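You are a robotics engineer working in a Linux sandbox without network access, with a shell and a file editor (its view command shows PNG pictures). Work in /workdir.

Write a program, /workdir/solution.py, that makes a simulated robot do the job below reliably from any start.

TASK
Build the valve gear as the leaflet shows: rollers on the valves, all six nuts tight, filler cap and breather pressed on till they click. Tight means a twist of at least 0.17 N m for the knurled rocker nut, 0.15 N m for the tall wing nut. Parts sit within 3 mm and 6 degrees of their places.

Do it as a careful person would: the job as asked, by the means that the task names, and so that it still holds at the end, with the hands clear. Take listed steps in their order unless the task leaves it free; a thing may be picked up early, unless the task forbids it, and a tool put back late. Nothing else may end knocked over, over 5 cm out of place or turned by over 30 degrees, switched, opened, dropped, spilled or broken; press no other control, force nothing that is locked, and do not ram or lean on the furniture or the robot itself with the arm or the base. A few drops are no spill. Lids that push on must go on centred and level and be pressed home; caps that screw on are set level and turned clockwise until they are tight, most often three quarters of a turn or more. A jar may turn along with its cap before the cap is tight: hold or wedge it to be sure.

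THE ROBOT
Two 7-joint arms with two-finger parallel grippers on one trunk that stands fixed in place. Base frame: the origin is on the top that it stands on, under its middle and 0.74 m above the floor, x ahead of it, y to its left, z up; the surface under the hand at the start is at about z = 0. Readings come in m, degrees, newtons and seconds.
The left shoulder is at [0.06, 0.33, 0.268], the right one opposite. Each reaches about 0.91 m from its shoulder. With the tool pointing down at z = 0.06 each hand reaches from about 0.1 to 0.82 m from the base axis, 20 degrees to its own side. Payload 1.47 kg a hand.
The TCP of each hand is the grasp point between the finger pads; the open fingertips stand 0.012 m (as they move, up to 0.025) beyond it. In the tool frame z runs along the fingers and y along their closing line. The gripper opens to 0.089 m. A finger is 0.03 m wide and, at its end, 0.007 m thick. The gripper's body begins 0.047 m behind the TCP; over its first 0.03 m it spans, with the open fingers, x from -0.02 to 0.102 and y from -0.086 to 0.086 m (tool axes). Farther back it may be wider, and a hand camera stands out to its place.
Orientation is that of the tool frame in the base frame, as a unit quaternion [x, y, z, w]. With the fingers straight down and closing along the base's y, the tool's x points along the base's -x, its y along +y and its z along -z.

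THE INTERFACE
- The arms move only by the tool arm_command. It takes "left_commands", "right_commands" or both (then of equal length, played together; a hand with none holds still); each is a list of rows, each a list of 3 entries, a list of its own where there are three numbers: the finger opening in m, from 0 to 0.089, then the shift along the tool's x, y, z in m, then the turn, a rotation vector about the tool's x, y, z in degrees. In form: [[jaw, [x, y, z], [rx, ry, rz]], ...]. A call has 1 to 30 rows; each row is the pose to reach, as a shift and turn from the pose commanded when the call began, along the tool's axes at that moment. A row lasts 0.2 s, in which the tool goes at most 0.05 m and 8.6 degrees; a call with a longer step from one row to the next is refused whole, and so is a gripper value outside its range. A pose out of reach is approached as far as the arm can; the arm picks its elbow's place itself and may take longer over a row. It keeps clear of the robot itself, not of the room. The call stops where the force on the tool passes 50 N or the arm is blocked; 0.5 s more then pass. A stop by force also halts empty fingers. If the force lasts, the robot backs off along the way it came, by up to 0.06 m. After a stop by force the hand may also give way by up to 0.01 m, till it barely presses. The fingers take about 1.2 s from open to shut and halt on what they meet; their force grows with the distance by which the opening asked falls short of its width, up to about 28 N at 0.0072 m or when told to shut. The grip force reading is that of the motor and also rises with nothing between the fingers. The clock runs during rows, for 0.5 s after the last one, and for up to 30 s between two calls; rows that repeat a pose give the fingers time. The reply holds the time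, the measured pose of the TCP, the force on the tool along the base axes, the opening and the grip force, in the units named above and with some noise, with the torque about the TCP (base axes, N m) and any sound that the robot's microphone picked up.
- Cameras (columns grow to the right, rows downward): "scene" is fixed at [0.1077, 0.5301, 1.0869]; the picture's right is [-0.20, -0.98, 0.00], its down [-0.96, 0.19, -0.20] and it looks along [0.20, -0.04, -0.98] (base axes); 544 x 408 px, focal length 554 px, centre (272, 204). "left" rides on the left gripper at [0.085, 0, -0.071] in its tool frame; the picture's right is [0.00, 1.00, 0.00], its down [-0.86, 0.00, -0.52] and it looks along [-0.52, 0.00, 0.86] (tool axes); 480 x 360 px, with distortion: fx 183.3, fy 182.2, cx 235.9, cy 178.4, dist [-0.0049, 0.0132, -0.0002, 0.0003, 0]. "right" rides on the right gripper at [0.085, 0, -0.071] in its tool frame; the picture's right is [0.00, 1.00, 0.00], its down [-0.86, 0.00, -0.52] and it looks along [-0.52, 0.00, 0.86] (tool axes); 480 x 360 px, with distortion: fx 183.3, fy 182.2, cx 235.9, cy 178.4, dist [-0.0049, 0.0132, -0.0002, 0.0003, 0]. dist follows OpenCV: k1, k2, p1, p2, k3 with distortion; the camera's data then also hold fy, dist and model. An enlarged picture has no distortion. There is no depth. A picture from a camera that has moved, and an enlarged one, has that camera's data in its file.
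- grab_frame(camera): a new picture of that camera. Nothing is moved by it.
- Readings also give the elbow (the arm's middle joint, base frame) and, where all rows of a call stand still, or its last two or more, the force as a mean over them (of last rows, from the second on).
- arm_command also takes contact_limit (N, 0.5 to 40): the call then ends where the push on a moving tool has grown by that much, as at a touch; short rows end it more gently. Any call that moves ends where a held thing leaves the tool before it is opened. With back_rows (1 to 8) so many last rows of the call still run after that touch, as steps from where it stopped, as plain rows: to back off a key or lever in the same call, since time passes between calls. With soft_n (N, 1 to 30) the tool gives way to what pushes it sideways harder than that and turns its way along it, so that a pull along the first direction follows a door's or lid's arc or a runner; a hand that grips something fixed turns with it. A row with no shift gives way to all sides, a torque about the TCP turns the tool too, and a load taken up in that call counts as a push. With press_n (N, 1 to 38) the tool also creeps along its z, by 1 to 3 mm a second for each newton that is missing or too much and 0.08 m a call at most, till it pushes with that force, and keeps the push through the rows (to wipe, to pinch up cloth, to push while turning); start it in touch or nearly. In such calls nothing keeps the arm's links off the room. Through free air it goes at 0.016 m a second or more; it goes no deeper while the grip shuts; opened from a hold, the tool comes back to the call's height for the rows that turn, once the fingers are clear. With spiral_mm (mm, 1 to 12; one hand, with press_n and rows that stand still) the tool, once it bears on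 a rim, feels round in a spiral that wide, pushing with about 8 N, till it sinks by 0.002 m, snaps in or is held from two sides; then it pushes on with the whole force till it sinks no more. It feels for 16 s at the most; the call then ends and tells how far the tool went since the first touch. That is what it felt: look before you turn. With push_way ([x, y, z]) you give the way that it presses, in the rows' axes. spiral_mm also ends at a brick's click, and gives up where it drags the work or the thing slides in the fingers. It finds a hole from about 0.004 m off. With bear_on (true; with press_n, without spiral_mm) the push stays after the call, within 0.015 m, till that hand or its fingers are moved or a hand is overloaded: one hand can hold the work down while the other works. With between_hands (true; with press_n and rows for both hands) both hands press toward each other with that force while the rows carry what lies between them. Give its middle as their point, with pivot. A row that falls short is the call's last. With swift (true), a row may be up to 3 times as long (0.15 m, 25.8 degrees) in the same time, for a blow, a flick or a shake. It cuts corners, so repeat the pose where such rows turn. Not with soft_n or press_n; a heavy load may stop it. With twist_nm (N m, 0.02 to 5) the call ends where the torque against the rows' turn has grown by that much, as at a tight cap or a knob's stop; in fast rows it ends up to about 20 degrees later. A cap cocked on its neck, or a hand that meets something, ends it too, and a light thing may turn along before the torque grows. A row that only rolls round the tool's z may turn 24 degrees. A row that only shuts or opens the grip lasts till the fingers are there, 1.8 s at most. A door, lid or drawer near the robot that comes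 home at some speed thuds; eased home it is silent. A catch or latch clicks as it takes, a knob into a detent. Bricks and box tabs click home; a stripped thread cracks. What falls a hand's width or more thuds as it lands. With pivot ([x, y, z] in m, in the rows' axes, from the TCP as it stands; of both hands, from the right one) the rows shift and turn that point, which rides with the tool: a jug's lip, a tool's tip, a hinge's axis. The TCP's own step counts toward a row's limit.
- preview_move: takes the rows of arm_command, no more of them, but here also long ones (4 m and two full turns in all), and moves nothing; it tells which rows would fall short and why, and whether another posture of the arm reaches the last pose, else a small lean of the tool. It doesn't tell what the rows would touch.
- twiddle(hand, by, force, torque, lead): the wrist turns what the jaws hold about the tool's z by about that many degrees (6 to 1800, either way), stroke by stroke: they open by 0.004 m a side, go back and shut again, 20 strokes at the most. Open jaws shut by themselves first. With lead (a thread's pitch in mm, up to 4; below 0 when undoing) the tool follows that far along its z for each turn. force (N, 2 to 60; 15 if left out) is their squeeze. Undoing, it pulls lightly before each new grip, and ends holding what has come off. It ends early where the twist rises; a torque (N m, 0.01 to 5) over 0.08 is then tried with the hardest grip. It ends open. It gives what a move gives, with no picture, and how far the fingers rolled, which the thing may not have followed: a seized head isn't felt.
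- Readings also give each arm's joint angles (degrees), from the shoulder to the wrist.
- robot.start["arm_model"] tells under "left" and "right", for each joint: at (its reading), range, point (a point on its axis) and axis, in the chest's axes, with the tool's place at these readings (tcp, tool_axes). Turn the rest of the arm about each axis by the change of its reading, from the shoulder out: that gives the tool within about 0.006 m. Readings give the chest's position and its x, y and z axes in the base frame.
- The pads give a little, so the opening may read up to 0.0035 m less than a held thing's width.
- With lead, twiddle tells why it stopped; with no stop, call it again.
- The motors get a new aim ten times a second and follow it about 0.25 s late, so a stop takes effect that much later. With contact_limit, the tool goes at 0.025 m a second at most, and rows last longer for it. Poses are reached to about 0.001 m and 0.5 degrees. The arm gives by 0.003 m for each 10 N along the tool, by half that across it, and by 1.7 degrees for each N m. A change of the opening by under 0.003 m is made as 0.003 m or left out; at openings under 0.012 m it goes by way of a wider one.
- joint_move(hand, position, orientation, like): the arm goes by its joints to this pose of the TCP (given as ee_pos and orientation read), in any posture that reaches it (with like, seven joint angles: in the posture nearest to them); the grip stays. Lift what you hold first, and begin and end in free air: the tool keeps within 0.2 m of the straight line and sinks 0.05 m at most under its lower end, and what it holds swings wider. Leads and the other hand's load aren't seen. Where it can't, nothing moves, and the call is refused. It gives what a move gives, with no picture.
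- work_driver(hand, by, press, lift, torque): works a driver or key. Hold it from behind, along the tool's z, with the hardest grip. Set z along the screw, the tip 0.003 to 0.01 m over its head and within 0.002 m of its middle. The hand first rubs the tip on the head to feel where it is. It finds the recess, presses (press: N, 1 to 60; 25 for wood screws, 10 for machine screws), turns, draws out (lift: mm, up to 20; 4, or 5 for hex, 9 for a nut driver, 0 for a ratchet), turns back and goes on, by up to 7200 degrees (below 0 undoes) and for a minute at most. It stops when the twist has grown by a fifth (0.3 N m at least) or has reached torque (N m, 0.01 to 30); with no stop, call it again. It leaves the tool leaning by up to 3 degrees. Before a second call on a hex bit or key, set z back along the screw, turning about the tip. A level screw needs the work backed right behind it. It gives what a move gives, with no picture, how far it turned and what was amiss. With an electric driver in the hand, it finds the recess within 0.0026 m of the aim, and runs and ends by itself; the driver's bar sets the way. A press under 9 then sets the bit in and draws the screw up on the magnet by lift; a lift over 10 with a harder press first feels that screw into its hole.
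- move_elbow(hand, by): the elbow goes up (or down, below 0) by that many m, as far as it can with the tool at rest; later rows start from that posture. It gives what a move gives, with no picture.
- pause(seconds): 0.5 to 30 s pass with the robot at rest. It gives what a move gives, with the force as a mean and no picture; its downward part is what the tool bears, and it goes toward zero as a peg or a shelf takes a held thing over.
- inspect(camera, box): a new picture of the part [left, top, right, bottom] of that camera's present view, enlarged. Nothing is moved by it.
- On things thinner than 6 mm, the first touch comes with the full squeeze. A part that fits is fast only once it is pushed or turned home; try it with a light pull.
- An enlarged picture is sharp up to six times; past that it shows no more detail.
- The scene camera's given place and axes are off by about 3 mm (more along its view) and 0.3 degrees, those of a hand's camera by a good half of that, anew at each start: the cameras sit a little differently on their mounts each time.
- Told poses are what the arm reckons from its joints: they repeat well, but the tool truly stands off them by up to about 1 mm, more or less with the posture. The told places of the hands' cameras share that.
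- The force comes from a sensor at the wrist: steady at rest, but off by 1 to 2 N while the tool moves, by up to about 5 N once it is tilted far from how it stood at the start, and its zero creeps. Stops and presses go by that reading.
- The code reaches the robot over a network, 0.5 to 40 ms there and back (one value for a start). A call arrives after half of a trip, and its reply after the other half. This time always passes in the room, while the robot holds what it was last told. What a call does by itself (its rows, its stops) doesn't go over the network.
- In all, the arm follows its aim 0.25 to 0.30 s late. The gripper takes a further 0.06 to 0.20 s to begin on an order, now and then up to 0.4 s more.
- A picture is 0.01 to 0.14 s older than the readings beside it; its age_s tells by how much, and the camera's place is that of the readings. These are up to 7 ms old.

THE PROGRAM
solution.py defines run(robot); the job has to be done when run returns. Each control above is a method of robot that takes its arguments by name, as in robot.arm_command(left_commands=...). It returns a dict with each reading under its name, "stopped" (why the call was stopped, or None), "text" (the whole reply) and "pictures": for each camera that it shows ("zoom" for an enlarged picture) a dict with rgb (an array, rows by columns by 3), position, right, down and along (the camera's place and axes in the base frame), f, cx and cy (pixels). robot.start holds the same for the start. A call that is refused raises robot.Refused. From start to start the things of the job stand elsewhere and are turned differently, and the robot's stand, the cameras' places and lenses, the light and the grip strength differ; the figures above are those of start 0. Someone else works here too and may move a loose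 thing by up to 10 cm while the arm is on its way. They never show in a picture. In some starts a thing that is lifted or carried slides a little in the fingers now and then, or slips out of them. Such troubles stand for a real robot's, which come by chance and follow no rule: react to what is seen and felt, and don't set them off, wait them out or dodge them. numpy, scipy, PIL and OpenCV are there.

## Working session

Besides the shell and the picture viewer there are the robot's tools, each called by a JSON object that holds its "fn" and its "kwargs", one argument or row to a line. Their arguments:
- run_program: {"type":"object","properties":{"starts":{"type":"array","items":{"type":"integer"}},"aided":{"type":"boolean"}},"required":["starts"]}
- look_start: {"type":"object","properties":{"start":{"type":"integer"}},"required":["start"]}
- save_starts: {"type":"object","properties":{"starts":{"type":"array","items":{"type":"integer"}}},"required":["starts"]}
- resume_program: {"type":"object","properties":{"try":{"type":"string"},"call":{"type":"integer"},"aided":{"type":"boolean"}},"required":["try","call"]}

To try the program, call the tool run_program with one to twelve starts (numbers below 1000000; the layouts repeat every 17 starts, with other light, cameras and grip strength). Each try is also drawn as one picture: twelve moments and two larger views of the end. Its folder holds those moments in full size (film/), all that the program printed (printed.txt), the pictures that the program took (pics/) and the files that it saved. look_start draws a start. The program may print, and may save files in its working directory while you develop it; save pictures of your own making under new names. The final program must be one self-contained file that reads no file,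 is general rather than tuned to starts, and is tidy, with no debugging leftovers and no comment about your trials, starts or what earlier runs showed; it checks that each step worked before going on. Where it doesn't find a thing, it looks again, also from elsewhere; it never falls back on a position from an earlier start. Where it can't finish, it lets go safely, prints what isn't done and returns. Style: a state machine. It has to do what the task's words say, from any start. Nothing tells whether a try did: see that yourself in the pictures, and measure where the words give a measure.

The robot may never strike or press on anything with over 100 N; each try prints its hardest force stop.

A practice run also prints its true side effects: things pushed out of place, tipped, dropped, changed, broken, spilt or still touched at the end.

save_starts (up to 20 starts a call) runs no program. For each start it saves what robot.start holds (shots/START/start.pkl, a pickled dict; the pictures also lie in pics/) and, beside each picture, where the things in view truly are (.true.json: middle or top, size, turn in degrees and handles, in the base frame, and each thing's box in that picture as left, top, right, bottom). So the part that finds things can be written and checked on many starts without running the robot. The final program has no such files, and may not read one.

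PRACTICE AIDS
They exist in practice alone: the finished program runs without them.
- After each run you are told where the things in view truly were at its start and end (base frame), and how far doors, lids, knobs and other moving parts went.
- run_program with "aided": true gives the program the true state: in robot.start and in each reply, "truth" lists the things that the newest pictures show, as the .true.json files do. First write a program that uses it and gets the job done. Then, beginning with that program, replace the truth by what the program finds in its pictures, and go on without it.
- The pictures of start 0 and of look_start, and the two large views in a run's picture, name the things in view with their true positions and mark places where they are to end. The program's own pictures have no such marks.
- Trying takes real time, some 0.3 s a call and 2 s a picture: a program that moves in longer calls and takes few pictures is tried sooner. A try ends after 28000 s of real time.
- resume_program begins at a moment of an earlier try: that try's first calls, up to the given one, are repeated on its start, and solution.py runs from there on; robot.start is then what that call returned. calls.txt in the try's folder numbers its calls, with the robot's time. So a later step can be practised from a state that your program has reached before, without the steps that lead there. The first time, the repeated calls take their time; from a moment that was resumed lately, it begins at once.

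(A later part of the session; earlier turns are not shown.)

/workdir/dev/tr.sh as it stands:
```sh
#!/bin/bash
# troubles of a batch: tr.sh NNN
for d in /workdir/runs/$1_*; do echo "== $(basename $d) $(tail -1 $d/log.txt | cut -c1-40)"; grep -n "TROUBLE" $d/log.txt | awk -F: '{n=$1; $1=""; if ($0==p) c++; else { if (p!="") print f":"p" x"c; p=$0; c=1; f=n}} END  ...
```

```bash
cd /workdir; g() { sed -n "$2,$3p" runs/033_start$1/log.txt | grep -v "^known\|  swing\|  true\|CHOOSE\|IDENTIFY\|  head <\|RECOVER" | cut -c1-230; echo; }; g 110 340 368; g 111 262 287; g 113 402 426; g 115 372 396
```

```text
  hold 576 <(289.7,352.5,112.2) yaw 30.6 tilt 0.3 m94 e0.66 t0.95> [-0.1  0.1  0.1] [0.  0.1 0. ] <(289.7,352.5,111.7) yaw 30.6 tilt 1.9 m101 e0.71 t0.97> [-0.1  0.1  0.6] [0.2 2.1 0.1]
  lowered to 7.3 [0.6 0.5 0.2] [-0.16, 0.03, 0.02] stopped in row 9 (left hand): the force 
1274 cpu101 FASTEN 7 knurled nut
  twiddle (289.7,352.9,131.7) yaw -29.2 tilt 0.5v 6.2 540.0 None  0.0343
  twiddle (290.7,352.2,129.4) yaw -29.7 tilt 0.6v 3.9 540.0 None  0.0343
  twiddle (290.3,352.4,127.7) yaw -29.9 tilt 0.9v 2.2 540.0 None  0.0343
  twiddle (289.9,352.6,125.7) yaw -30.0 tilt 0.9v 0.2 540.0 None  0.0343
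  twiddle (288.1,352.4,133.2) yaw 149.9 tilt 0.8v 7.7 0.0 the grip shut on nothing  0.0
TROUBLE FASTEN the knurled nut does not get tight
1464 cpu101 MEASURE 7 knurled nut
  examined knurled nut [600, 602] <(289.5,353.0,94.6) yaw -4.4 tilt 2.9 m218 e0.80 t0.93> from (289.6,352.8,94.3) yaw 30.7 tilt 0.3
  third view 606 <(289.1,352.7,94.7) yaw -108.0 tilt 1.9 m315 e0.78 t0.93>
1481 cpu104 PLAN 7 knurled nut
  plan seat (289.6,352.6,125.6) yaw 177.0 tilt 0.0v G (0.0,0.0,31.0) yaw -75.0 tilt 0.0v w 0.022 open 0.034 0.0 0.5
1481 cpu105 PICK 7 knurled nut
  pre-grasp 609 <(287.9,352.4,94.6) yaw -107.9 tilt 0.0 m101 e0.75 t0.91> [-1.7 -0.2 -0. ]
  gripped 0.0223 [-0.4 -1.1 -0.1] [ 0.5  0.2 -0.2]
1490 cpu105 FASTEN 7 knurled nut
  twiddle (288.5,352.8,125.1) yaw 164.9 tilt 0.1v 0.2 1.0 the twist at the wrist rose to the torque asked for  0.0343
1507 cpu105 CHECK 7 knurled nut
  check [618] <(288.8,352.5,93.6) yaw -107.0 tilt 2.3 m98 e0.70 t0.94> [-0.8 -0.1 -0.5] 
1507 cpu106 MEASURE 6 gasket

  hold 415 <(239.4,522.5,112.4) yaw 75.0 tilt 0.3 m89 e0.64 t0.92> [-0.5 -0.1  0.2] [-0.  0. -0.] <(238.2,520.8,109.9) yaw 75.3 tilt 1.2 m101 e0.72 t0.95> [-2.6 -0.2  2.7] [ 0.   1.  -0.3]
  lowered to 7.6 [ 0.6  0.4 -0.1] [-0.05, 0.04, 0.0] stopped in row 8 (left hand): the force 
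786 cpu95 FASTEN 9 knurled nut
  twiddle (239.8,522.9,131.0) yaw -119.8 tilt 0.9v 5.9 540.0 None  0.0348
  twiddle (240.7,524.3,129.8) yaw -120.7 tilt 0.9v 4.7 540.0 None  0.0348
  twiddle (240.1,523.1,126.6) yaw -120.4 tilt 1.0v 1.5 540.0 None  0.0348
  twiddle (240.2,522.7,125.5) yaw -120.4 tilt 1.1v 0.4 540.0 None  0.0343
  twiddle (241.7,514.0,133.6) yaw 25.3 tilt 1.3v 8.5 20.0 the grip shut on nothing  0.0
TROUBLE FASTEN the knurled nut does not get tight
980 cpu95 MEASURE 9 knurled nut
  examined knurled nut [435, 437] <(240.0,522.2,94.2) yaw -14.6 tilt 2.7 m219 e0.79 t0.97> from (240.0,522.6,94.5) yaw 75.0 tilt 0.1
  third view 439 <(239.7,522.5,94.3) yaw 72.3 tilt 2.7 m327 e0.80 t0.95>
989 cpu97 PLAN 9 knurled nut
  plan seat (240.3,522.5,125.2) yaw 48.8 tilt 0.0v G (0.0,0.0,31.0) yaw 15.0 tilt 0.0v w 0.022 open 0.034 0.0 0.6
989 cpu98 PICK 9 knurled nut
  pre-grasp 442 <(240.0,522.4,94.2) yaw 33.9 tilt 0.0 m98 e0.68 t0.98> [-0.4 -0.1 -0. ]
  gripped 0.0228 [-1.9  2.4 -0.2] [-0.3  0.1  0.4]
1001 cpu98 FASTEN 9 knurled nut
  twiddle (239.5,522.5,125.2) yaw 26.1 tilt 0.2v -0.4 21.0 the twist at the wrist rose to the torque asked for  0.0343
1018 cpu98 CHECK 9 knurled nut
  check [451] <(240.4,523.0,94.5) yaw 34.9 tilt 2.2 m108 e0.76 t0.97> [0.1 0.5 0.3] 
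1018 cpu98 MEASURE 8 knurled nut

  hold 711 <(239.7,402.8,112.0) yaw 14.9 tilt 0.3 m76 e0.54 t0.92> [-0.1  0.1  0.2] [ 0.   0.1 -0. ] <(239.5,402.6,110.9) yaw 14.9 tilt 2.8 m88 e0.62 t0.96> [-0.4  0.1  1.2] [ 0.3  2.6 -0.1]
  lowered to 6.9 [-0.5 -0.6  0.1] [0.02, -0.04, 0.0] stopped in row 9 (left hand): the force 
1537 cpu141 FASTEN 7 knurled nut
  twiddle (240.9,401.7,130.0) yaw 32.8 tilt 0.8v 4.4 440.0 None  0.0348
  twiddle (240.6,402.7,130.1) yaw 58.4 tilt 1.2v 4.5 460.0 None  0.0348
  twiddle (240.9,402.5,128.0) yaw 58.3 tilt 1.5v 2.4 361.0 None  0.0348
  twiddle (240.6,402.2,127.5) yaw 32.1 tilt 1.4v 1.9 123.0 the arm has no room for the strokes  0.0224
TROUBLE FASTEN the knurled nut does not get tight
1779 cpu142 MEASURE 7 knurled nut
  examined knurled nut [734, 736] <(240.3,403.0,96.8) yaw 6.3 tilt 3.1 m211 e0.76 t0.93> from (239.6,402.9,96.4) yaw 14.9 tilt 0.2
  third view 738 <(240.1,402.6,96.9) yaw 165.0 tilt 2.4 m306 e0.73 t0.95>
1800 cpu144 PLAN 7 knurled nut
  plan seat (239.6,402.6,127.9) yaw 0.0 tilt 0.0v G (0.0,0.0,31.0) yaw -165.0 tilt 0.0v w 0.022 open 0.034 0.0 2.7
1800 cpu146 PICK 7 knurled nut
  pre-grasp 742 <(240.4,403.0,96.9) yaw 165.0 tilt 0.0 m104 e0.72 t0.99> [ 0.8  0.3 -0. ]
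  gripped 0.0224 [-0.7 -1.8 -0.1] [-0.2 -0.3 -0.1]
1813 cpu147 FASTEN 7 knurled nut
  twiddle (240.3,402.3,125.9) yaw 179.7 tilt 0.1v 0.9 540.0 None  0.0344
  twiddle (240.0,402.7,129.1) yaw -126.9 tilt 0.6v 4.1 297.0 None  0.0808

  hold 581 <(289.6,512.1,112.1) yaw 60.3 tilt 0.1 m86 e0.62 t0.93> [-0.4 -0.2  0.1] [-0.   0.1 -0. ] <(289.2,511.8,111.1) yaw 60.6 tilt 1.4 m95 e0.67 t0.95> [-0.9 -0.3  1. ] [ 0.1  1.4 -0.4]
  lowered to 6.2 [-0.8  0.4  1.3] [-0.03, -0.07, 0.0] stopped in row 10 (left hand): the force
1190 cpu151 FASTEN 8 knurled nut
  twiddle (289.8,512.6,130.3) yaw -135.0 tilt 0.7v 4.6 540.0 None  0.0344
  twiddle (290.1,512.9,128.4) yaw -134.7 tilt 1.2v 2.7 540.0 None  0.0344
  twiddle (290.2,512.4,126.4) yaw -134.6 tilt 1.6v 0.7 540.0 None  0.0344
  twiddle (290.3,512.5,125.5) yaw -134.6 tilt 1.6v -0.2 540.0 None  0.0344
  twiddle (288.7,510.7,133.9) yaw 29.3 tilt 1.9v 8.2 10.0 the grip shut on nothing  0.0
TROUBLE FASTEN the knurled nut does not get tight
1382 cpu151 MEASURE 8 knurled nut
  examined knurled nut [601, 603] <(289.7,512.1,93.4) yaw -29.4 tilt 2.7 m216 e0.78 t0.97> from (290.2,513.2,94.2) yaw 60.3 tilt 0.1
  third view 605 <(289.4,512.3,93.7) yaw 84.5 tilt 2.8 m324 e0.79 t0.95>
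1391 cpu154 PLAN 8 knurled nut
  plan seat (289.7,512.1,124.7) yaw 51.1 tilt 0.0v G (0.0,0.0,31.0) yaw 15.0 tilt 0.0v w 0.022 open 0.034 0.0 0.6
1391 cpu155 PICK 8 knurled nut
  pre-grasp 608 <(289.4,512.5,93.8) yaw 36.1 tilt 0.0 m98 e0.67 t0.98> [-0.3  0.4  0. ]
  gripped 0.0227 [ 1.  -1.1  0.5] [ 0.1 -0.4  0.1]
1403 cpu156 FASTEN 8 knurled nut
  twiddle (289.7,512.3,124.4) yaw 24.8 tilt 0.2v -0.8 21.0 the twist at the wrist rose to the torque asked for  0.0347
1420 cpu156 CHECK 8 knurled nut
  check [617] <(290.5,512.8,94.6) yaw 35.7 tilt 2.3 m107 e0.75 t0.98> [0.8 0.7 0.4] 
```

```bash
cd /workdir; ls runs/033_start109/film | head -20; cat > /tmp/ends.py <<'E'
import sys,glob
from PIL import Image, ImageDraw
fs=sorted(glob.glob(f'/workdir/runs/{sys.argv[1]}_start*/film.png'))
im=Image.open(fs[0]); print(im.size)
E
python3 /tmp/ends.py 033
```

```text
00_0s.png
01_60s.png
02_119s.png
03_197s.png
04_309s.png
05_484s.png
06_670s.png
07_929s.png
08_1196s.png
09_1497s.png
10_1873s.png
11_2188s.png
(1280, 1000)
```

View /workdir/runs/033_start109/film.png

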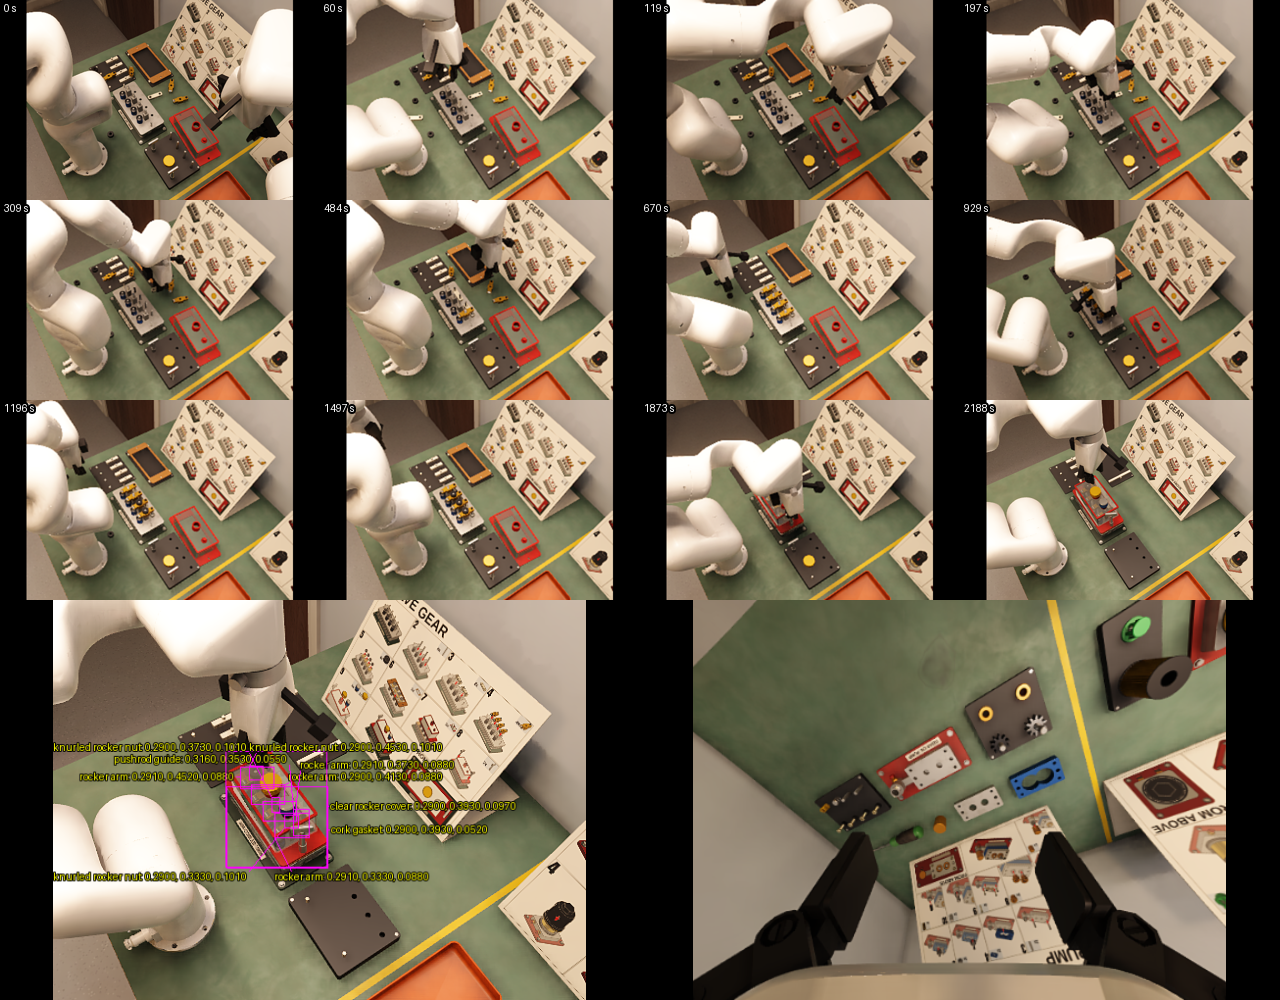

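```bash
cd /workdir; bash dev/tr.sh 033 30 170; wc -l dev/src/*
```

```text
== 033_start109 2187 cpu175 FINISH 0 
174: FIT the arm fell short by 0.147 m  stopped in row 3 (left hand)  the held thing left the tool; the commanded pose is now the measured one x1
267: PICK the knurled nut did not come up x1
296: PICK the knurled nut is no longer where it was x1
383: PICK the arm fell short by 0.035 m  None x1
398: PICK the fingers were stopped 0.036 m short of the knurled nut x1
== 033_start110 2051 cpu145 FINISH 0 
350: FASTEN the knurled nut does not get tight x1
== 033_start111 2000 cpu147 FINISH 0 
271: FASTEN the knurled nut does not get tight x1
== 033_start112 1937 cpu131 FINISH 0 
213: PICK the fingers were stopped 0.003 m short of the rocker x1
== 033_start113 2477 cpu180 FINISH 0 
194: FIT the rocker does not show in the fingers x1
202: FIT the rocker has turned in the fingers x1
294: FIT the arm fell short by 0.033 m  None x1
301: FIT the arm fell short by 0.066 m  None x1
411: FASTEN the knurled nut does not get tight x1
== 033_start114 1899 cpu135 FINISH 0 
== 033_start115 2140 cpu195 FINISH 0 
155: PICK the rocker is no longer where it was x1
171: PICK the rocker does not show in the fingers x1
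381: FASTEN the knurled nut does not get tight x1
== 033_start116 1922 cpu135 FINISH 0 
   104 dev/src/10_math.py
    39 dev/src/15_dbg.py
   231 dev/src/20_shapes.py
   200 dev/src/30_tables.py
   269 dev/src/40_vision.py
   181 dev/src/45_bench.py
   260 dev/src/47_search.py
   153 dev/src/50_arm.py
   271 dev/src/55_moves.py
   341 dev/src/60_plan.py
   638 dev/src/70_job.py
  2687 total
```

```bash
cd /workdir; cat dev/src/70_job.py
```

```text
# ---------------------------------------------------------------- the job

class State(Enum):
    GET_READY = auto()
    SEARCH = auto()
    IDENTIFY = auto()
    CHOOSE = auto()
    MEASURE = auto()
    PLAN = auto()
    DRAG = auto()
    PICK = auto()
    LAY_DOWN = auto()
    FIT = auto()
    FASTEN = auto()
    CHECK = auto()
    RECOVER = auto()
    FINISH = auto()


PATIENCE = 20  # how many setbacks one part may take


class Job:
    """The state machine: each state is a method that does its step, checks it and names the next state."""

    def __init__(self, robot):
        self.bench = Bench([Chain(robot.start, side).foot for side in ("left", "right")])
        self.arm, self.idle_arm = Arm(robot, "left", self.bench), Arm(robot, "right", self.bench)
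        self.steps = [(kind, seat) for kind in LEAFLET_ORDER for seat in kind.seats]
        self.part = self.stance = self.origin = self.lost_at = None
        self.to_seat, self.eyes = True, []  # whether the part is bound for its seat; where the bench was searched from
        self.in_way_of = []  # where the parts lie that the chosen one is moved away from
        self.searches = self.setbacks = self.retries = 0  # since a part was last found, fitted, picked

    @property
    def kind(self):
        return self.steps[0][0]

    @property
    def seat(self):
        return self.bench.station @ self.steps[0][1]

    @property
    def goal(self):
        """The chosen part's seat, or None if it is only to be moved."""
        return self.seat if self.to_seat else None

    def run(self, state=State.GET_READY):
        while state:
            say(f"{self.arm.reply['t']:.0f} cpu{_time.process_time():.0f} {state.name} {len(self.steps)} {self.part.kind.name if self.part else ''}")  #DBG
            checkpoint(self, state)  #DBG
            try:
                state = getattr(self, state.name.lower())()
            except Trouble as trouble:
                say('TROUBLE', state.name, trouble)  #DBG
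                self.setbacks += 1
                state = None if state is State.FINISH else State.RECOVER if self.setbacks < PATIENCE else State.FINISH
        if self.steps:
            left = Counter(kind.name for kind, _ in self.steps)
            print("Not done:", ", ".join(f"{name} ({count})" for name, count in left.items()))

    # -- finding the station and the parts

    def get_ready(self):
        arm, bench = self.arm, self.bench
        self.idle_arm.travel(shift(0.25, -0.6, 0.36) @ tool_down(150))
        for x, y in ((0.36, 0.3), (0.36, 0.05), (0.36, 0.52), (0.44, 0.2)):
            arm.travel(shift(x, y, 0.42) @ tool_down(180, 20))
            wide = arm.picture()
            station = find_station(wide)
            if station is not None:
                bench.station, bench.leaflet, arm.chain.wall = station, find_leaflet(wide, station), station @ WALL
                say('leaflet', show(bench.leaflet))  #DBG
                break
        else:
            raise Trouble("the head is not in sight")
        bench.parts = [Part(kind, bench.station @ home) for kind in LEAFLET_ORDER for home in kind.homes]
        self.spot(wide, [COVERS, GASKETS])
        views = []
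        for yaw in (180, 90, 0, 270):
            views.append(arm.look(corners(HEAD, bench.station), 0.27, 0.0, [v.eye for v in views[-1:]], yaw, at=HEAD))
        bench.station, arm.mount = calibrate(views, bench.station)
        say('calibrated', show(bench.station), (arm.mount[:3, 3] / MM).round(1))  #DBG
        for part, home in zip(bench.parts, (home for kind in LEAFLET_ORDER for home in kind.homes)):
            part.T = bench.station @ home
        return State.SEARCH

    def search(self):
        """Looks the bench over, each time from other places; after the first time, only till nothing is missing."""
        arm, bench, earlier = self.arm, self.bench, list(self.eyes)
        grid = carry(bench.station, box_of_shifts((340, 340, 0), 20) + 0.012 * Z)
        grid = grid[bench.within(grid) & bench.covers(grid) & (grid[:, 0] > -0.02)]
        grid = grid[HEAD.solids.at(bench.station).distance(grid) > 0]
        close = np.linalg.norm(grid[:, None] - grid, axis=2) < 0.13
        urge = np.ones(len(grid))
        if self.lost_at is not None:
            urge += 20 * np.exp(-0.5 * (np.linalg.norm(grid - self.lost_at, axis=1) / 0.07) ** 2)
        self.searches, self.setbacks = self.searches + 1, self.setbacks + 1
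        if self.searches > 1:
            bench.mirages = []
        while (close @ urge).max() > 2.5 and (not earlier or bench.missing()):
            i = np.argmax((close @ urge) * (1 - 0.5 * np.linalg.norm(grid - arm.T[:3, 3], axis=1)))
            targets = grid[close[i] & (urge > 0)]
            urge[close[i]] = np.maximum(0, urge[close[i]] - 0.35)
            try:
                picture = arm.look(np.vstack([targets, grid[i]]), 0.33, 0.06, earlier[-12:], opening=0.03)
            except Trouble:
                urge[close[i]] = 0
                continue
            self.eyes.append(picture.eye)
            self.spot(picture, self.sought())
            seen = np.ones(len(grid), bool)
            for offset in (0.03 * X, -0.03 * X, 0.03 * Y, -0.03 * Y):
                seen &= picture.inside(picture.project(grid + offset)) & ~picture.hand.hide(grid + offset, picture.eye)
            fixed = bench.solids(*bench.loose())
            urge[seen & ~fixed.hide(grid + 0.015 * Z, picture.eye)] = 0
        self.lost_at = None
        if self.searches > 1 and bench.missing():
            self.search_station()
        return State.IDENTIFY

    def search_station(self):
        """Notes guesses at where a missing part is: on a stand, in its seat or somewhere on the head."""
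        bench = self.bench
        picture = self.arm.look(corners(HEAD, bench.station), 0.25, 0.01, self.eyes[-1:], opening=0.03, at=HEAD)
        self.eyes.append(picture.eye)
        for kind in bench.missing():
            stands = [bench.station @ home for home in kind.homes] + ([self.seat] if kind is self.kind else [])
            guesses = guesses_on_head(picture, kind, bench) if kind.is_small else []
            for guess in guesses + [Part(kind, T, 0.7) for T in stands]:
                bench.note(guess)

    def sought(self, *also):
        """The kinds that an unknown thing may be: those that are missing, and small ones that may have been moved."""
        return [kind for kind in LEAFLET_ORDER if kind in (*also, *self.bench.missing())
                or kind.is_small and not kind.homes and self.bench.loose(kind)]

    def spot(self, picture, kinds):
        """Notes the parts that a picture just taken shows, enlarging each small thing to tell what it is."""
        bench, tried, more = self.bench, [], True
        while more:
            more = False
            for pixel, length, choice in list(sightings(picture, bench, kinds)):
                point = picture.on_level(pixel, 0.01)
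                if (not choice or not bench.covers(point[None])[0]
                        or any(span(pixel, at) < 4 and set(choice) <= set(others) for at, others in tried)):
                    continue
                tried.append((pixel, choice))
                view = self.arm.picture(point[None], length / 2 * MM + 0.02) if choice[0].is_small else picture
                part = recognised([view], choice, point, length, bench, bench.solids(*bench.unsure()))
                more |= bench.note(part) and part.is_sure

    def identify(self):
        """While a part is missing, takes a close look at the things that may be it."""
        bench = self.bench
        say('known:', *(f'{p.kind.name[-5:]} {(p.centre / MM).round().astype(int).tolist()} {p.clarity:.2f};' for p in bench.loose() if not p.kind.homes))  #DBG
        doubtful = [part for part in bench.loose() if not part.is_sure or not part.measured and not part.stands
                    and (bench.surplus(part.kind) > 0 or self.searches > 2)]
        if bench.missing() and doubtful:
            self.examine(min(doubtful, key=lambda part: abs(part.clarity - 1) - 0.3 * (part.kind in bench.missing())))
            return State.IDENTIFY
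        bench.parts = [part for part in bench.parts if part.is_sure]
        if bench.missing() and self.searches < 2:
            return State.SEARCH
        if not bench.loose(self.kind):
            raise Trouble(f"no {self.kind.name} is in sight")
        self.searches = 0
        return State.CHOOSE

    def choose(self):
        if not self.steps or self.setbacks >= PATIENCE:
            return State.FINISH
        parts = self.bench.loose(self.kind)
        if not parts:
            return State.SEARCH
        self.part = min(parts, key=lambda part: (span(part.centre, self.seat[:3, 3]) > 0.06,
                                                 part.setbacks - part.measured - part.clarity))
        self.to_seat, self.in_way_of = True, []
        return State.MEASURE

    def measure(self):
        """Finds the exact pose of the chosen part, and of the parts beside it."""
        kind = self.part.kind
        for part in [self.part] + self.bench.neighbours(self.part, 0.03):
            if not part.measured and (part is self.part or not part.stands):
                self.examine(part)
            if self.part not in self.bench.loose(kind):
                return State.CHOOSE
        return State.PLAN

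    def examine(self, part):
        """Fits a part to close pictures from several sides. It may turn out to be another kind, or not to be there."""
        arm, bench, kind = self.arm, self.bench, part.kind
        others, pictures = bench.solids(part, *bench.unsure()), []

        def look(guess):
            pictures.append(arm.look(corners(guess.shape, guess.T), 0.17 + 1.2 * guess.shape.reach,
                                     0.015 if guess.is_sure else 0.03, [p.eye for p in pictures], at=part, opening=0.04))

        look(part)
        look(part)
        fit = standing_fit(pictures, part, others) if part.stands else full_fit(pictures, kind, part.centre, bench, others)
        say('  examined', kind.name, [p.name for p in pictures], fit, 'from', show(part.T))  #DBG
        found = Part(kind, tidied(kind, fit.T), fit.clarity(kind))
        if found.clarity < 1.2 and kind.is_small:
            other = recognised(pictures, [k for k in self.sought(kind) if k.is_small], part.centre, 50, bench, others)
            found = max(found, other, key=lambda guess: guess.clarity)
        if found.is_sure and tilt_of(found.T) > 2:
            with suppress(Trouble):
                look(found)
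            fit = polished(pictures, found.shape, [found.T], bench, others)
            found.T = tidied(found.kind, fit.T)
            say('  third view', pictures[-1].name, fit)  #DBG
        bench.forget(part)
        if found.is_sure and found.kind.is_small and not bench.can_lie(found): say('  impossible', found.kind.name, show(found.T), found.clarity)  #DBG
        if bench.is_known(found) or not found.is_sure or found.kind.is_small and not bench.can_lie(found):
            self.lost_at = part.centre if part.is_sure else self.lost_at
            return
        bench.mirages.pop()
        bench.parts.append(part)
        part.kind, part.clarity, part.measured = found.kind, found.clarity, True
        part.T = shift(z=max(0.0, -carry(found.T, found.shape.cloud)[:, 2].min())) @ found.T

    # -- taking a part

    def plan(self):
        """Chooses a grasp: straight to the seat if one serves, else by way of a free spot. Where there is no good
        one, a neighbour is moved first or the part is dragged into the open."""
        arm, bench, part = self.arm, self.bench, self.part
        if self.to_seat and sits(part.kind, part.T, self.seat) and (part.is_fast or not part.kind.fastening):
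            return self.next_step()
        if is_on_stud(part, self.goal):
            part.T = shift(*self.seat[:2, 3], part.T[2, 3]) @ turn(Z, yaw_of(part.T))
        around = [other for other in bench.neighbours(part, 0.1) if not other.stands and part.setbacks < 3]
        beside = [other for other in bench.neighbours(part, 0.03) if other in around]
        for other in beside:
            if lies_on(other, part):
                return self.move_first(other)
        grasp = at_part(arm, part, self.goal)
        if not grasp or grasp.doubt + part.setbacks > 4.5:
            freed = beside and at_part(arm, part, None, *beside)
            if freed and freed.doubt < (grasp.doubt - 2 if grasp else 4.5):
                return self.move_first(beside[0])
            self.stance = part.kind.is_small and not part.stands and not is_on_stud(part, self.goal) and at_drag(arm, part)
            if self.stance:
                say('  plan drag', show(self.stance.T), self.stance.pull.round(3), 'grasp', grasp and round(grasp.doubt, 1), round(self.stance.cost, 1))  #DBG
                return State.DRAG
        if grasp:
            self.stance, self.to_seat = grasp, grasp.to_seat
            say('  plan', 'seat' if self.to_seat else 'move', show(self.stance.T), 'G', show(self.stance.G), 'w', self.stance.width, 'open', self.stance.opening, round(self.stance.doubt, 1), round(self.stance.cost, 1))  #DBG
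            return State.PICK
        if around:
            return self.move_first(around[0])
        part.setbacks, part.measured = part.setbacks + 1, False
        raise Trouble(f"no grasp reaches the {part.kind.name}")

    def move_first(self, other):
        """Turns to a part that is in the way of the chosen one."""
        self.part.setbacks, self.part.measured = self.part.setbacks + 1, False
        self.in_way_of.append(self.part.centre)
        self.part, self.to_seat = other, False
        return State.MEASURE

    def drag(self):
        """Sets the shut fingertips lightly on the part and draws it along the bench; it is then looked for anew."""
        arm, part, stance = self.arm, self.part, self.stance
        self.bench.failed_tools.append(stance.T)
        above, *then = drag_path(stance)
        arm.travel(above, then, 0.0, stance.bend)
        part.measured = False
        if arm.feel(shift(z=0.008) @ stance.T, 5, 0.004):
            raise Trouble(f"the fingers do not reach the {part.kind.name}")
        arm.feel(shift(z=-0.004) @ stance.T, 3)
        say('  touched', ((arm.T - stance.T)[:3, 3] / MM).round(1), arm.force)  #DBG
        arm.go(shift(z=-0.0015) @ arm.aim)
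        say('  pressing', arm.force)  #DBG
        end = pose(stance.pull) @ arm.aim
        for _ in range(8):
            left = arm.off(end)
            if not arm.feel(end, 14, 0.004) or arm.off(end) > left - MM or span(arm.force) > 8:
                break
        say('  dragged', ((arm.T - stance.T)[:3, 3] / MM).round(1), arm.force, arm.reply['stopped'])  #DBG
        part.T = pose((arm.T - stance.T)[:3, 3] * (1, 1, 0)) @ part.T
        arm.feel(shift(z=0.05) @ arm.aim, 12, 0.005)
        self.lose(part)
        return State.SEARCH

    def pick(self):
        arm, bench, part, grasp = self.arm, self.bench, self.part, self.stance
< truncated lines 292-358 >
...arm.force, -3, 3) * (1, 1, 0) * 0.1 * MM, arm.aim[:3, :3]))
            if not arm.feel(raised(arm.aim, top), limit, 0.005):
                return
            say('  caught', show(arm.T), arm.force)  #DBG
        raise Trouble("the fingers are caught")

    def lay_down(self):
        """Lays the part on a free spot, to take it better from there."""
        arm, part = self.arm, self.arm.load
        found = at_rest(arm, self.seat if part.kind is self.kind else None, self.in_way_of)
        if not found:
            raise Trouble(f"there is no place to lay the {part.kind.name}")
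        self.bench.failed_tools.append(found.T)
        arm.travel(shift(z=0.04) @ found.T, [found.T])
        arm.feel(shift(z=-0.002) @ found.T, 3, 0.003)
        say('  laid', show(part.T), arm.force)  #DBG
        self.bench.failed_tools.pop()
        part.T, part.moves = self.bench.levelled(part.shape, part.T), part.moves + 1
        self.setbacks += 1
        self.let_go(found.opening)
        return State.CHOOSE

    # -- fitting a part

    def fit(self):
        """Lines the part up over its seat by sight and lowers it until it bears."""
        arm, bench, part, kind = self.arm, self.bench, self.part, self.kind
        if self.retries:
            self.measure_hold()
        self.stance = at_seat(arm, kind, self.seat, inverse(arm.hold), arm.held_width, Relief(bench.solids(part)), 3 * MM)
        if not self.stance:
            return State.LAY_DOWN
        path = seat_path(kind, self.stance.T)
        arm.travel(path[0], path[1:])
        seat, arm.sounds = self.seat, ""
        for _ in range(1 if kind.fall else 2):
            seat = self.line_up(seat)
            arm.feel(shift(z=kind.fall or -0.002) @ seat @ inverse(arm.hold), 6)
            say(f'  lowered to {(part.T[2, 3] - seat[2, 3]) / MM:.1f}', arm.force, arm.reply['left_torque'], (arm.reply['stopped'] or '')[:40])  #DBG
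            if self.is_threaded(seat) if kind.fall else self.goes_in(seat):
                return State.FASTEN
            arm.go(shift(z=max(0.004, seat[2, 3] + kind.entry + 0.006 - part.T[2, 3])) @ arm.aim, step=0.01)
        raise Trouble(f"the {kind.name} does not go home")

    def goes_in(self, seat):
        """Whether the part is in its hole or on its stud; where it bears on the rim, feels round for the way in."""
        kind, wiggle = self.kind, np.linspace(0.5, 2.5, 25) * np.sin(np.linspace(0, 6 * np.pi, 25))
        wanted = seat[2, 3] + (kind.entry - 0.002 if kind.fastening else 0.002)
        if kind is RODS and not self.taps_in(seat):
            return False
        for options in [{"spiral_mm": 3}] + ([] if kind.is_round else [{"turns": wiggle}]):
            if self.part.T[2, 3] > wanted:
                self.arm.push(6, **options)
                say(f'  {list(options)[0]} to {(self.part.T[2, 3] - seat[2, 3]) / MM:.1f}', self.arm.reply['stopped'], self.arm.force)  #DBG
        return seat[2, 3] - 0.005 < self.part.T[2, 3] < wanted

    def taps_in(self, seat):
        """Whether a rod gets past the rim of its hole. It is lifted from try to try: dragging would turn it in the pads."""
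        arm, below_rim = self.arm, seat[2, 3] + self.kind.entry - 0.008
        home = shift(z=-0.002) @ seat @ inverse(arm.hold)
        for heading in (0, 180, 90, 270):
            if self.part.T[2, 3] > below_rim:
                tool = pose(spin(Z * (yaw_of(home) + heading)) @ X * 2 * MM) @ home
                arm.go(shift(z=0.006) @ arm.aim)
                arm.go(raised(tool, arm.aim[2, 3]))
                arm.feel(tool, 4)
                say(f'  tap {heading} to {(self.part.T[2, 3] - seat[2, 3]) / MM:.1f}', arm.force)  #DBG
        return self.part.T[2, 3] < below_rim

    def is_threaded(self, seat):
        """Whether both holes of the gasket are on their studs. It gives way in the pads, so only a look tells."""
        self.measure_hold()
        say('  holes', ((carry(self.part.T, np.outer(END_STUDS, Y) * MM)[:, 2] - seat[2, 3]) / MM).round(1), self.arm.width)  #DBG
        return carry(self.part.T, np.outer(END_STUDS, Y) * MM)[:, 2].max() < seat[2, 3] + self.kind.entry - 0.0035

    def line_up(self, seat):
        """Brings the part just above its seat, measuring both in one picture; gives the seat as seen from there."""
        arm, bench, part, kind = self.arm, self.bench, self.part, self.kind
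        over = shift(z=kind.entry + 0.005)
        for _ in range(4):
            seat = nearest_likeness(kind, seat, part.T)
            tool = over @ seat @ inverse(arm.hold)
            arm.go(pose((*tool[:2, 3], max(tool[2, 3], arm.T[2, 3])), tool[:3, :3]), step=0.02)
            if arm.off(tool) > 0.003 and arm.feel(tool, 4, 0.004):
                arm.go(shift(z=0.01) @ arm.aim)
            picture = self.measure_hold(0.04)
            if not self.to_seat:
                raise Trouble(f"the {kind.name} has turned in the fingers")
            head = Fit.of([picture], HEAD, bench.station, stiffness((1.5, 1.5, 0.5, 0.15, 0.15, 0.2)), bench.solids(HEAD))
            seat = nearest_likeness(kind, head.T @ self.steps[0][1], part.T)
            error = np.abs(corners(part.shape, over @ seat) - corners(part.shape, part.T))[:, :2].max()
            say('  head', head, ((head.T - bench.station)[:3, 3] / MM).round(1), f'error {error / MM:.1f}')  #DBG
            if error < 0.003:
                arm.go(over @ seat @ inverse(arm.hold))
                return seat
        raise Trouble(f"the {kind.name} cannot be lined up")

    def fasten(self):
        """Makes the part fast or just lets it go; one that has to fall the last bit is then measured anew."""
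        getattr(self, self.kind.fastening or ("slip_out" if self.kind.fall else "leave"))()
        if self.kind.fall:
            self.part.T, self.setbacks = shift(z=-self.kind.fall / 2) @ self.part.T, self.setbacks + 1
            return State.CHOOSE
        return State.CHECK

    def leave(self):
        self.let_go(self.stance.opening)

    def slip_out(self):
        """Lets the gasket fall. The inner finger has no room beside the rockers, so it leans out before it rises."""
        arm, opening = self.arm, self.stance.opening
        arm.load = None
        arm.jaw(opening)
        tips = carry(arm.aim, (0, 0, fingertip(opening) - 0.005))
        along = self.seat[:3, 1] * np.sign(carry(inverse(self.seat), tips)[0])
        arm.feel(pose(tips) @ turn(along, 10) @ pose(-tips) @ arm.aim, 10)
        say('  leant', show(arm.T), arm.force, arm.width, arm.reply['stopped'])  #DBG
        arm.feel(arm.aim @ shift(z=-0.03), 10, 0.003)
        say('  slipped out', show(arm.T), arm.force, arm.width, arm.reply['stopped'])  #DBG
        self.let_go(opening, 0.03)

    def twiddle(self):
        """Runs a knurled nut down its stud till it is tight, setting the hand to the nut's height now and then."""
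        arm, part, bottom = self.arm, self.part, self.seat[2, 3]
        arm.load, height, grip = None, min(part.T[2, 3] - bottom, NUT_THREAD), self.kind.grips[0]
        above_nut = (grip.middle[2] - grip.depth) * MM + fingertip(grip.width * MM)
        for _ in range(12):
            reply = arm.call("twiddle", hand=arm.side, by=540, lead=NUT_PITCH / MM, torque=self.kind.torque + 0.05)
            say('  twiddle', show(arm.T), f'{((arm.T @ arm.hold)[2, 3] - self.seat[2, 3]) / MM:.1f}', reply.get('fingers rolled'), reply['stopped'], arm.sounds, arm.width)  #DBG
            height = max(0.0, height - NUT_PITCH * reply["fingers rolled"] / 360)
            part.T = pose((*part.T[:2, 3], bottom + height), part.T[:3, :3])
            part.is_fast = "torque asked for" in (reply["stopped"] or "")
            if reply["stopped"]:
                break
            arm.go(shift(z=part.T[2, 3] + above_nut - arm.T[2, 3]) @ arm.aim, arm.width)
        self.let_go(max(self.stance.opening, arm.width))
        if not part.is_fast:
            raise Trouble(f"the {part.kind.name} does not get tight")

    def strokes(self):
        """Screws a wing nut down by half turns, taking the fingers off and back in between, till it is tight."""
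        arm, part, axis = self.arm, self.part, self.arm.aim
        arm.load = None
        for _ in range(30):
            gone = wrap(spin_of(inverse(axis) @ arm.aim)[2] - 90) + 90
            if gone > 150:
                axis, gone = shift(z=-WING_PITCH / 2) @ axis, gone - 180
                arm.jaw(0.02)
                arm.rows([(0.02, (0, 0, -0.02), (0, 0, 0))] * 2)
                if arm.T[2, 3] < axis[2, 3] + 0.015:
                    break
                arm.rows([(0.02, (0, 0, 0), (0, 0, -19.9 * k)) for k in range(1, 10)])
                arm.go(axis @ turn(Z, gone))
                arm.jaw(0.0)
            if arm.width < 0.003:
                break
            turns = np.linspace(0, min(180 - gone, 179.5), 10)[1:]
            reply = arm.rows([(0.0, (0, 0, WING_PITCH * a / 360), (0, 0, a)) for a in turns], twist_nm=0.1)
            say('  stroke', show(arm.T), f'{((arm.T @ arm.hold)[2, 3] - self.seat[2, 3]) / MM:.1f}', arm.force, arm.torque, (reply['stopped'] or '')[:60])  #DBG
            part.is_fast = bool(reply["stopped"]) and self.nip_up()
            part.T = arm.T @ arm.hold
            if part.is_fast:
                break
        self.let_go(0.02)
        if not part.is_fast:
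            raise Trouble(f"the {part.kind.name} does not get tight")

    def nip_up(self):
        """Turns on in small steps; tells whether the twist at rest has passed that of a tight nut."""
        arm = self.arm
        for _ in range(10):
            arm.rows([(0.0, (0, 0, 0), (0, 0, min(k, 3))) for k in range(1, 7)])
            twist = arm.torque[2] + np.cross(arm.T[:3, 3] - self.seat[:3, 3], arm.force)[2]
            say('   nip', show(arm.T), arm.force, arm.torque, f'{twist:.3f}', arm.reply['stopped'], arm.sounds)  #DBG
            if arm.torque[2] > self.kind.torque + 0.06:
                return True
        return False

    def press(self):
        """Presses the part on till it clicks: in the fingers and, if that does not do, with their shut tips."""
        arm, part = self.arm, self.part
        part.is_fast = self.clicks(15, 20, 25)
        part.T = pose((*part.T[:2, 3], self.seat[2, 3]), part.T[:3, :3])
        self.let_go(self.stance.opening, 0.04)
        if part.is_fast:
            return
        tips = pose(carry(part.T, (0, 0, part.shape.cloud[:, 2].max() + fingertip(0.0))), arm.aim[:3, :3])
        arm.jaw(0.0)
        arm.go(shift(z=0.016) @ tips)
        arm.feel(shift(z=-0.004) @ tips, 4)
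        part.is_fast = arm.T[2, 3] < tips[2, 3] + 0.007 and self.clicks(25, 31, 37)
        arm.go(shift(z=0.04) @ arm.aim, step=0.015)
        if not part.is_fast:
            raise Trouble(f"the {part.kind.name} does not click")

    def clicks(self, *forces):
        """Presses down ever harder, till the click is heard; tells whether it was."""
        for force in forces:
            if "snap" not in self.arm.sounds:
                self.arm.push(force)
                say('  press', force, f'{(self.part.T[2, 3] - self.seat[2, 3]) / MM:.1f} {self.arm.T[2, 3] / MM:.1f}', self.arm.force, self.arm.sounds)  #DBG
        return "snap" in self.arm.sounds

    def check(self):
        """Looks whether the part, now let go, sits in its place; if that is not plain, also from other sides."""
        arm, part, kind = self.arm, self.part, self.kind
        seat, others = nearest_likeness(kind, self.seat, part.T), self.bench.solids(part)
        part.T, pictures = seat, [arm.picture(corners(part.shape, seat), 0.02)]
        while True:
            slack = (1.5, 1.5, 1, 1, 1, 4) if len(pictures) == 1 else (3, 3, 3, 3, 3, 6)
            fit = Fit.of(pictures, part.shape, seat, stiffness(slack), others)
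            say('  check', [p.name for p in pictures], fit, ((fit.T - seat)[:3, 3] / MM).round(1), true_of(pictures[-1], part))  #DBG
            if fit.edges > kind.plain + (0.1, 0.0, -0.05)[len(pictures) - 1] and sits(kind, fit.T, seat):
                return self.next_step()
            if len(pictures) == 3:
                raise Trouble(f"the {kind.name} does not sit in its place")
            eyes = [picture.eye for picture in pictures]
            pictures.append(arm.look(corners(part.shape, seat), 0.17 + part.shape.reach, 0.015, eyes, at=part))

    def next_step(self):
        self.part.fitted, self.part, self.setbacks = True, None, 0
        self.steps.pop(0)
        return State.CHOOSE

    # -- when a step has failed

    def recover(self):
        """Goes on with the part if it is still in the fingers; else takes the hand away and looks for the part."""
        arm, bench, part = self.arm, self.bench, self.arm.load
        if bench.station is None:
            return State.GET_READY
        if part:
            arm.jaw(0.0)
            say('  holding', arm.width, arm.sounds, show(arm.T))  #DBG
        if part and arm.width > 0.002:
            self.retries += 1
            if arm.T[2, 3] < 0.2 and arm.feel(shift(z=0.04) @ arm.aim, 12, 0.004):
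                self.let_go(min(arm.width + 0.008, WIDEST))
                return State.CHOOSE
            is_sound = arm.width > arm.held_width - 0.0055
            return State.FIT if is_sound and self.to_seat and self.retries % 3 == 1 else State.LAY_DOWN
        arm.load = None
        if part:
            seats = [nearest_likeness(part.kind, self.seat, part.T)] if part.kind is self.kind else []
            self.lose(part, self.origin, *seats)
        elif self.part in bench.parts:
            self.part.setbacks += 0.5
            if self.part.setbacks > 2.5 and not self.part.stands and not self.part.is_fast:
                bench.forget(self.part)
        if arm.T[2, 3] < 0.2:
            if not part and arm.opening < 0.001 < arm.width:
                arm.jaw(min(arm.width + 0.008, WIDEST))
            clear = arm.aim @ shift(z=-0.04)
            if arm.feel(clear, 10, 0.005):
                arm.feel(clear, 25, 0.005)
        return State.IDENTIFY if part else State.CHOOSE

    def lose(self, part, *catches):
        """Notes where a part that has left the fingers is to be looked for: first where it may have dropped straight in."""
        self.bench.parts.remove(part)
        self.bench.mirages, self.lost_at, self.part = [], part.centre * (1, 1, 0), None
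        for T in catches:
            if span(T[:2, 3], part.T[:2, 3]) < 0.04:
                self.bench.note(Part(part.kind, T, 1.0))

    def finish(self):
        """Puts down whatever is still in the fingers and takes the hand clear of the work."""
        arm = self.arm
        if arm.load:
            with suppress(Trouble):
                self.lay_down()
        if arm.load:
            with suppress(Trouble):
                arm.feel(shift(z=-arm.aim[2, 3]) @ arm.aim, 4, 0.005)
            self.let_go(min(arm.width + 0.012, WIDEST))
        arm.go(raised(arm.aim, 0.25))
        return None


def run(robot):
    Job(robot).run()
```

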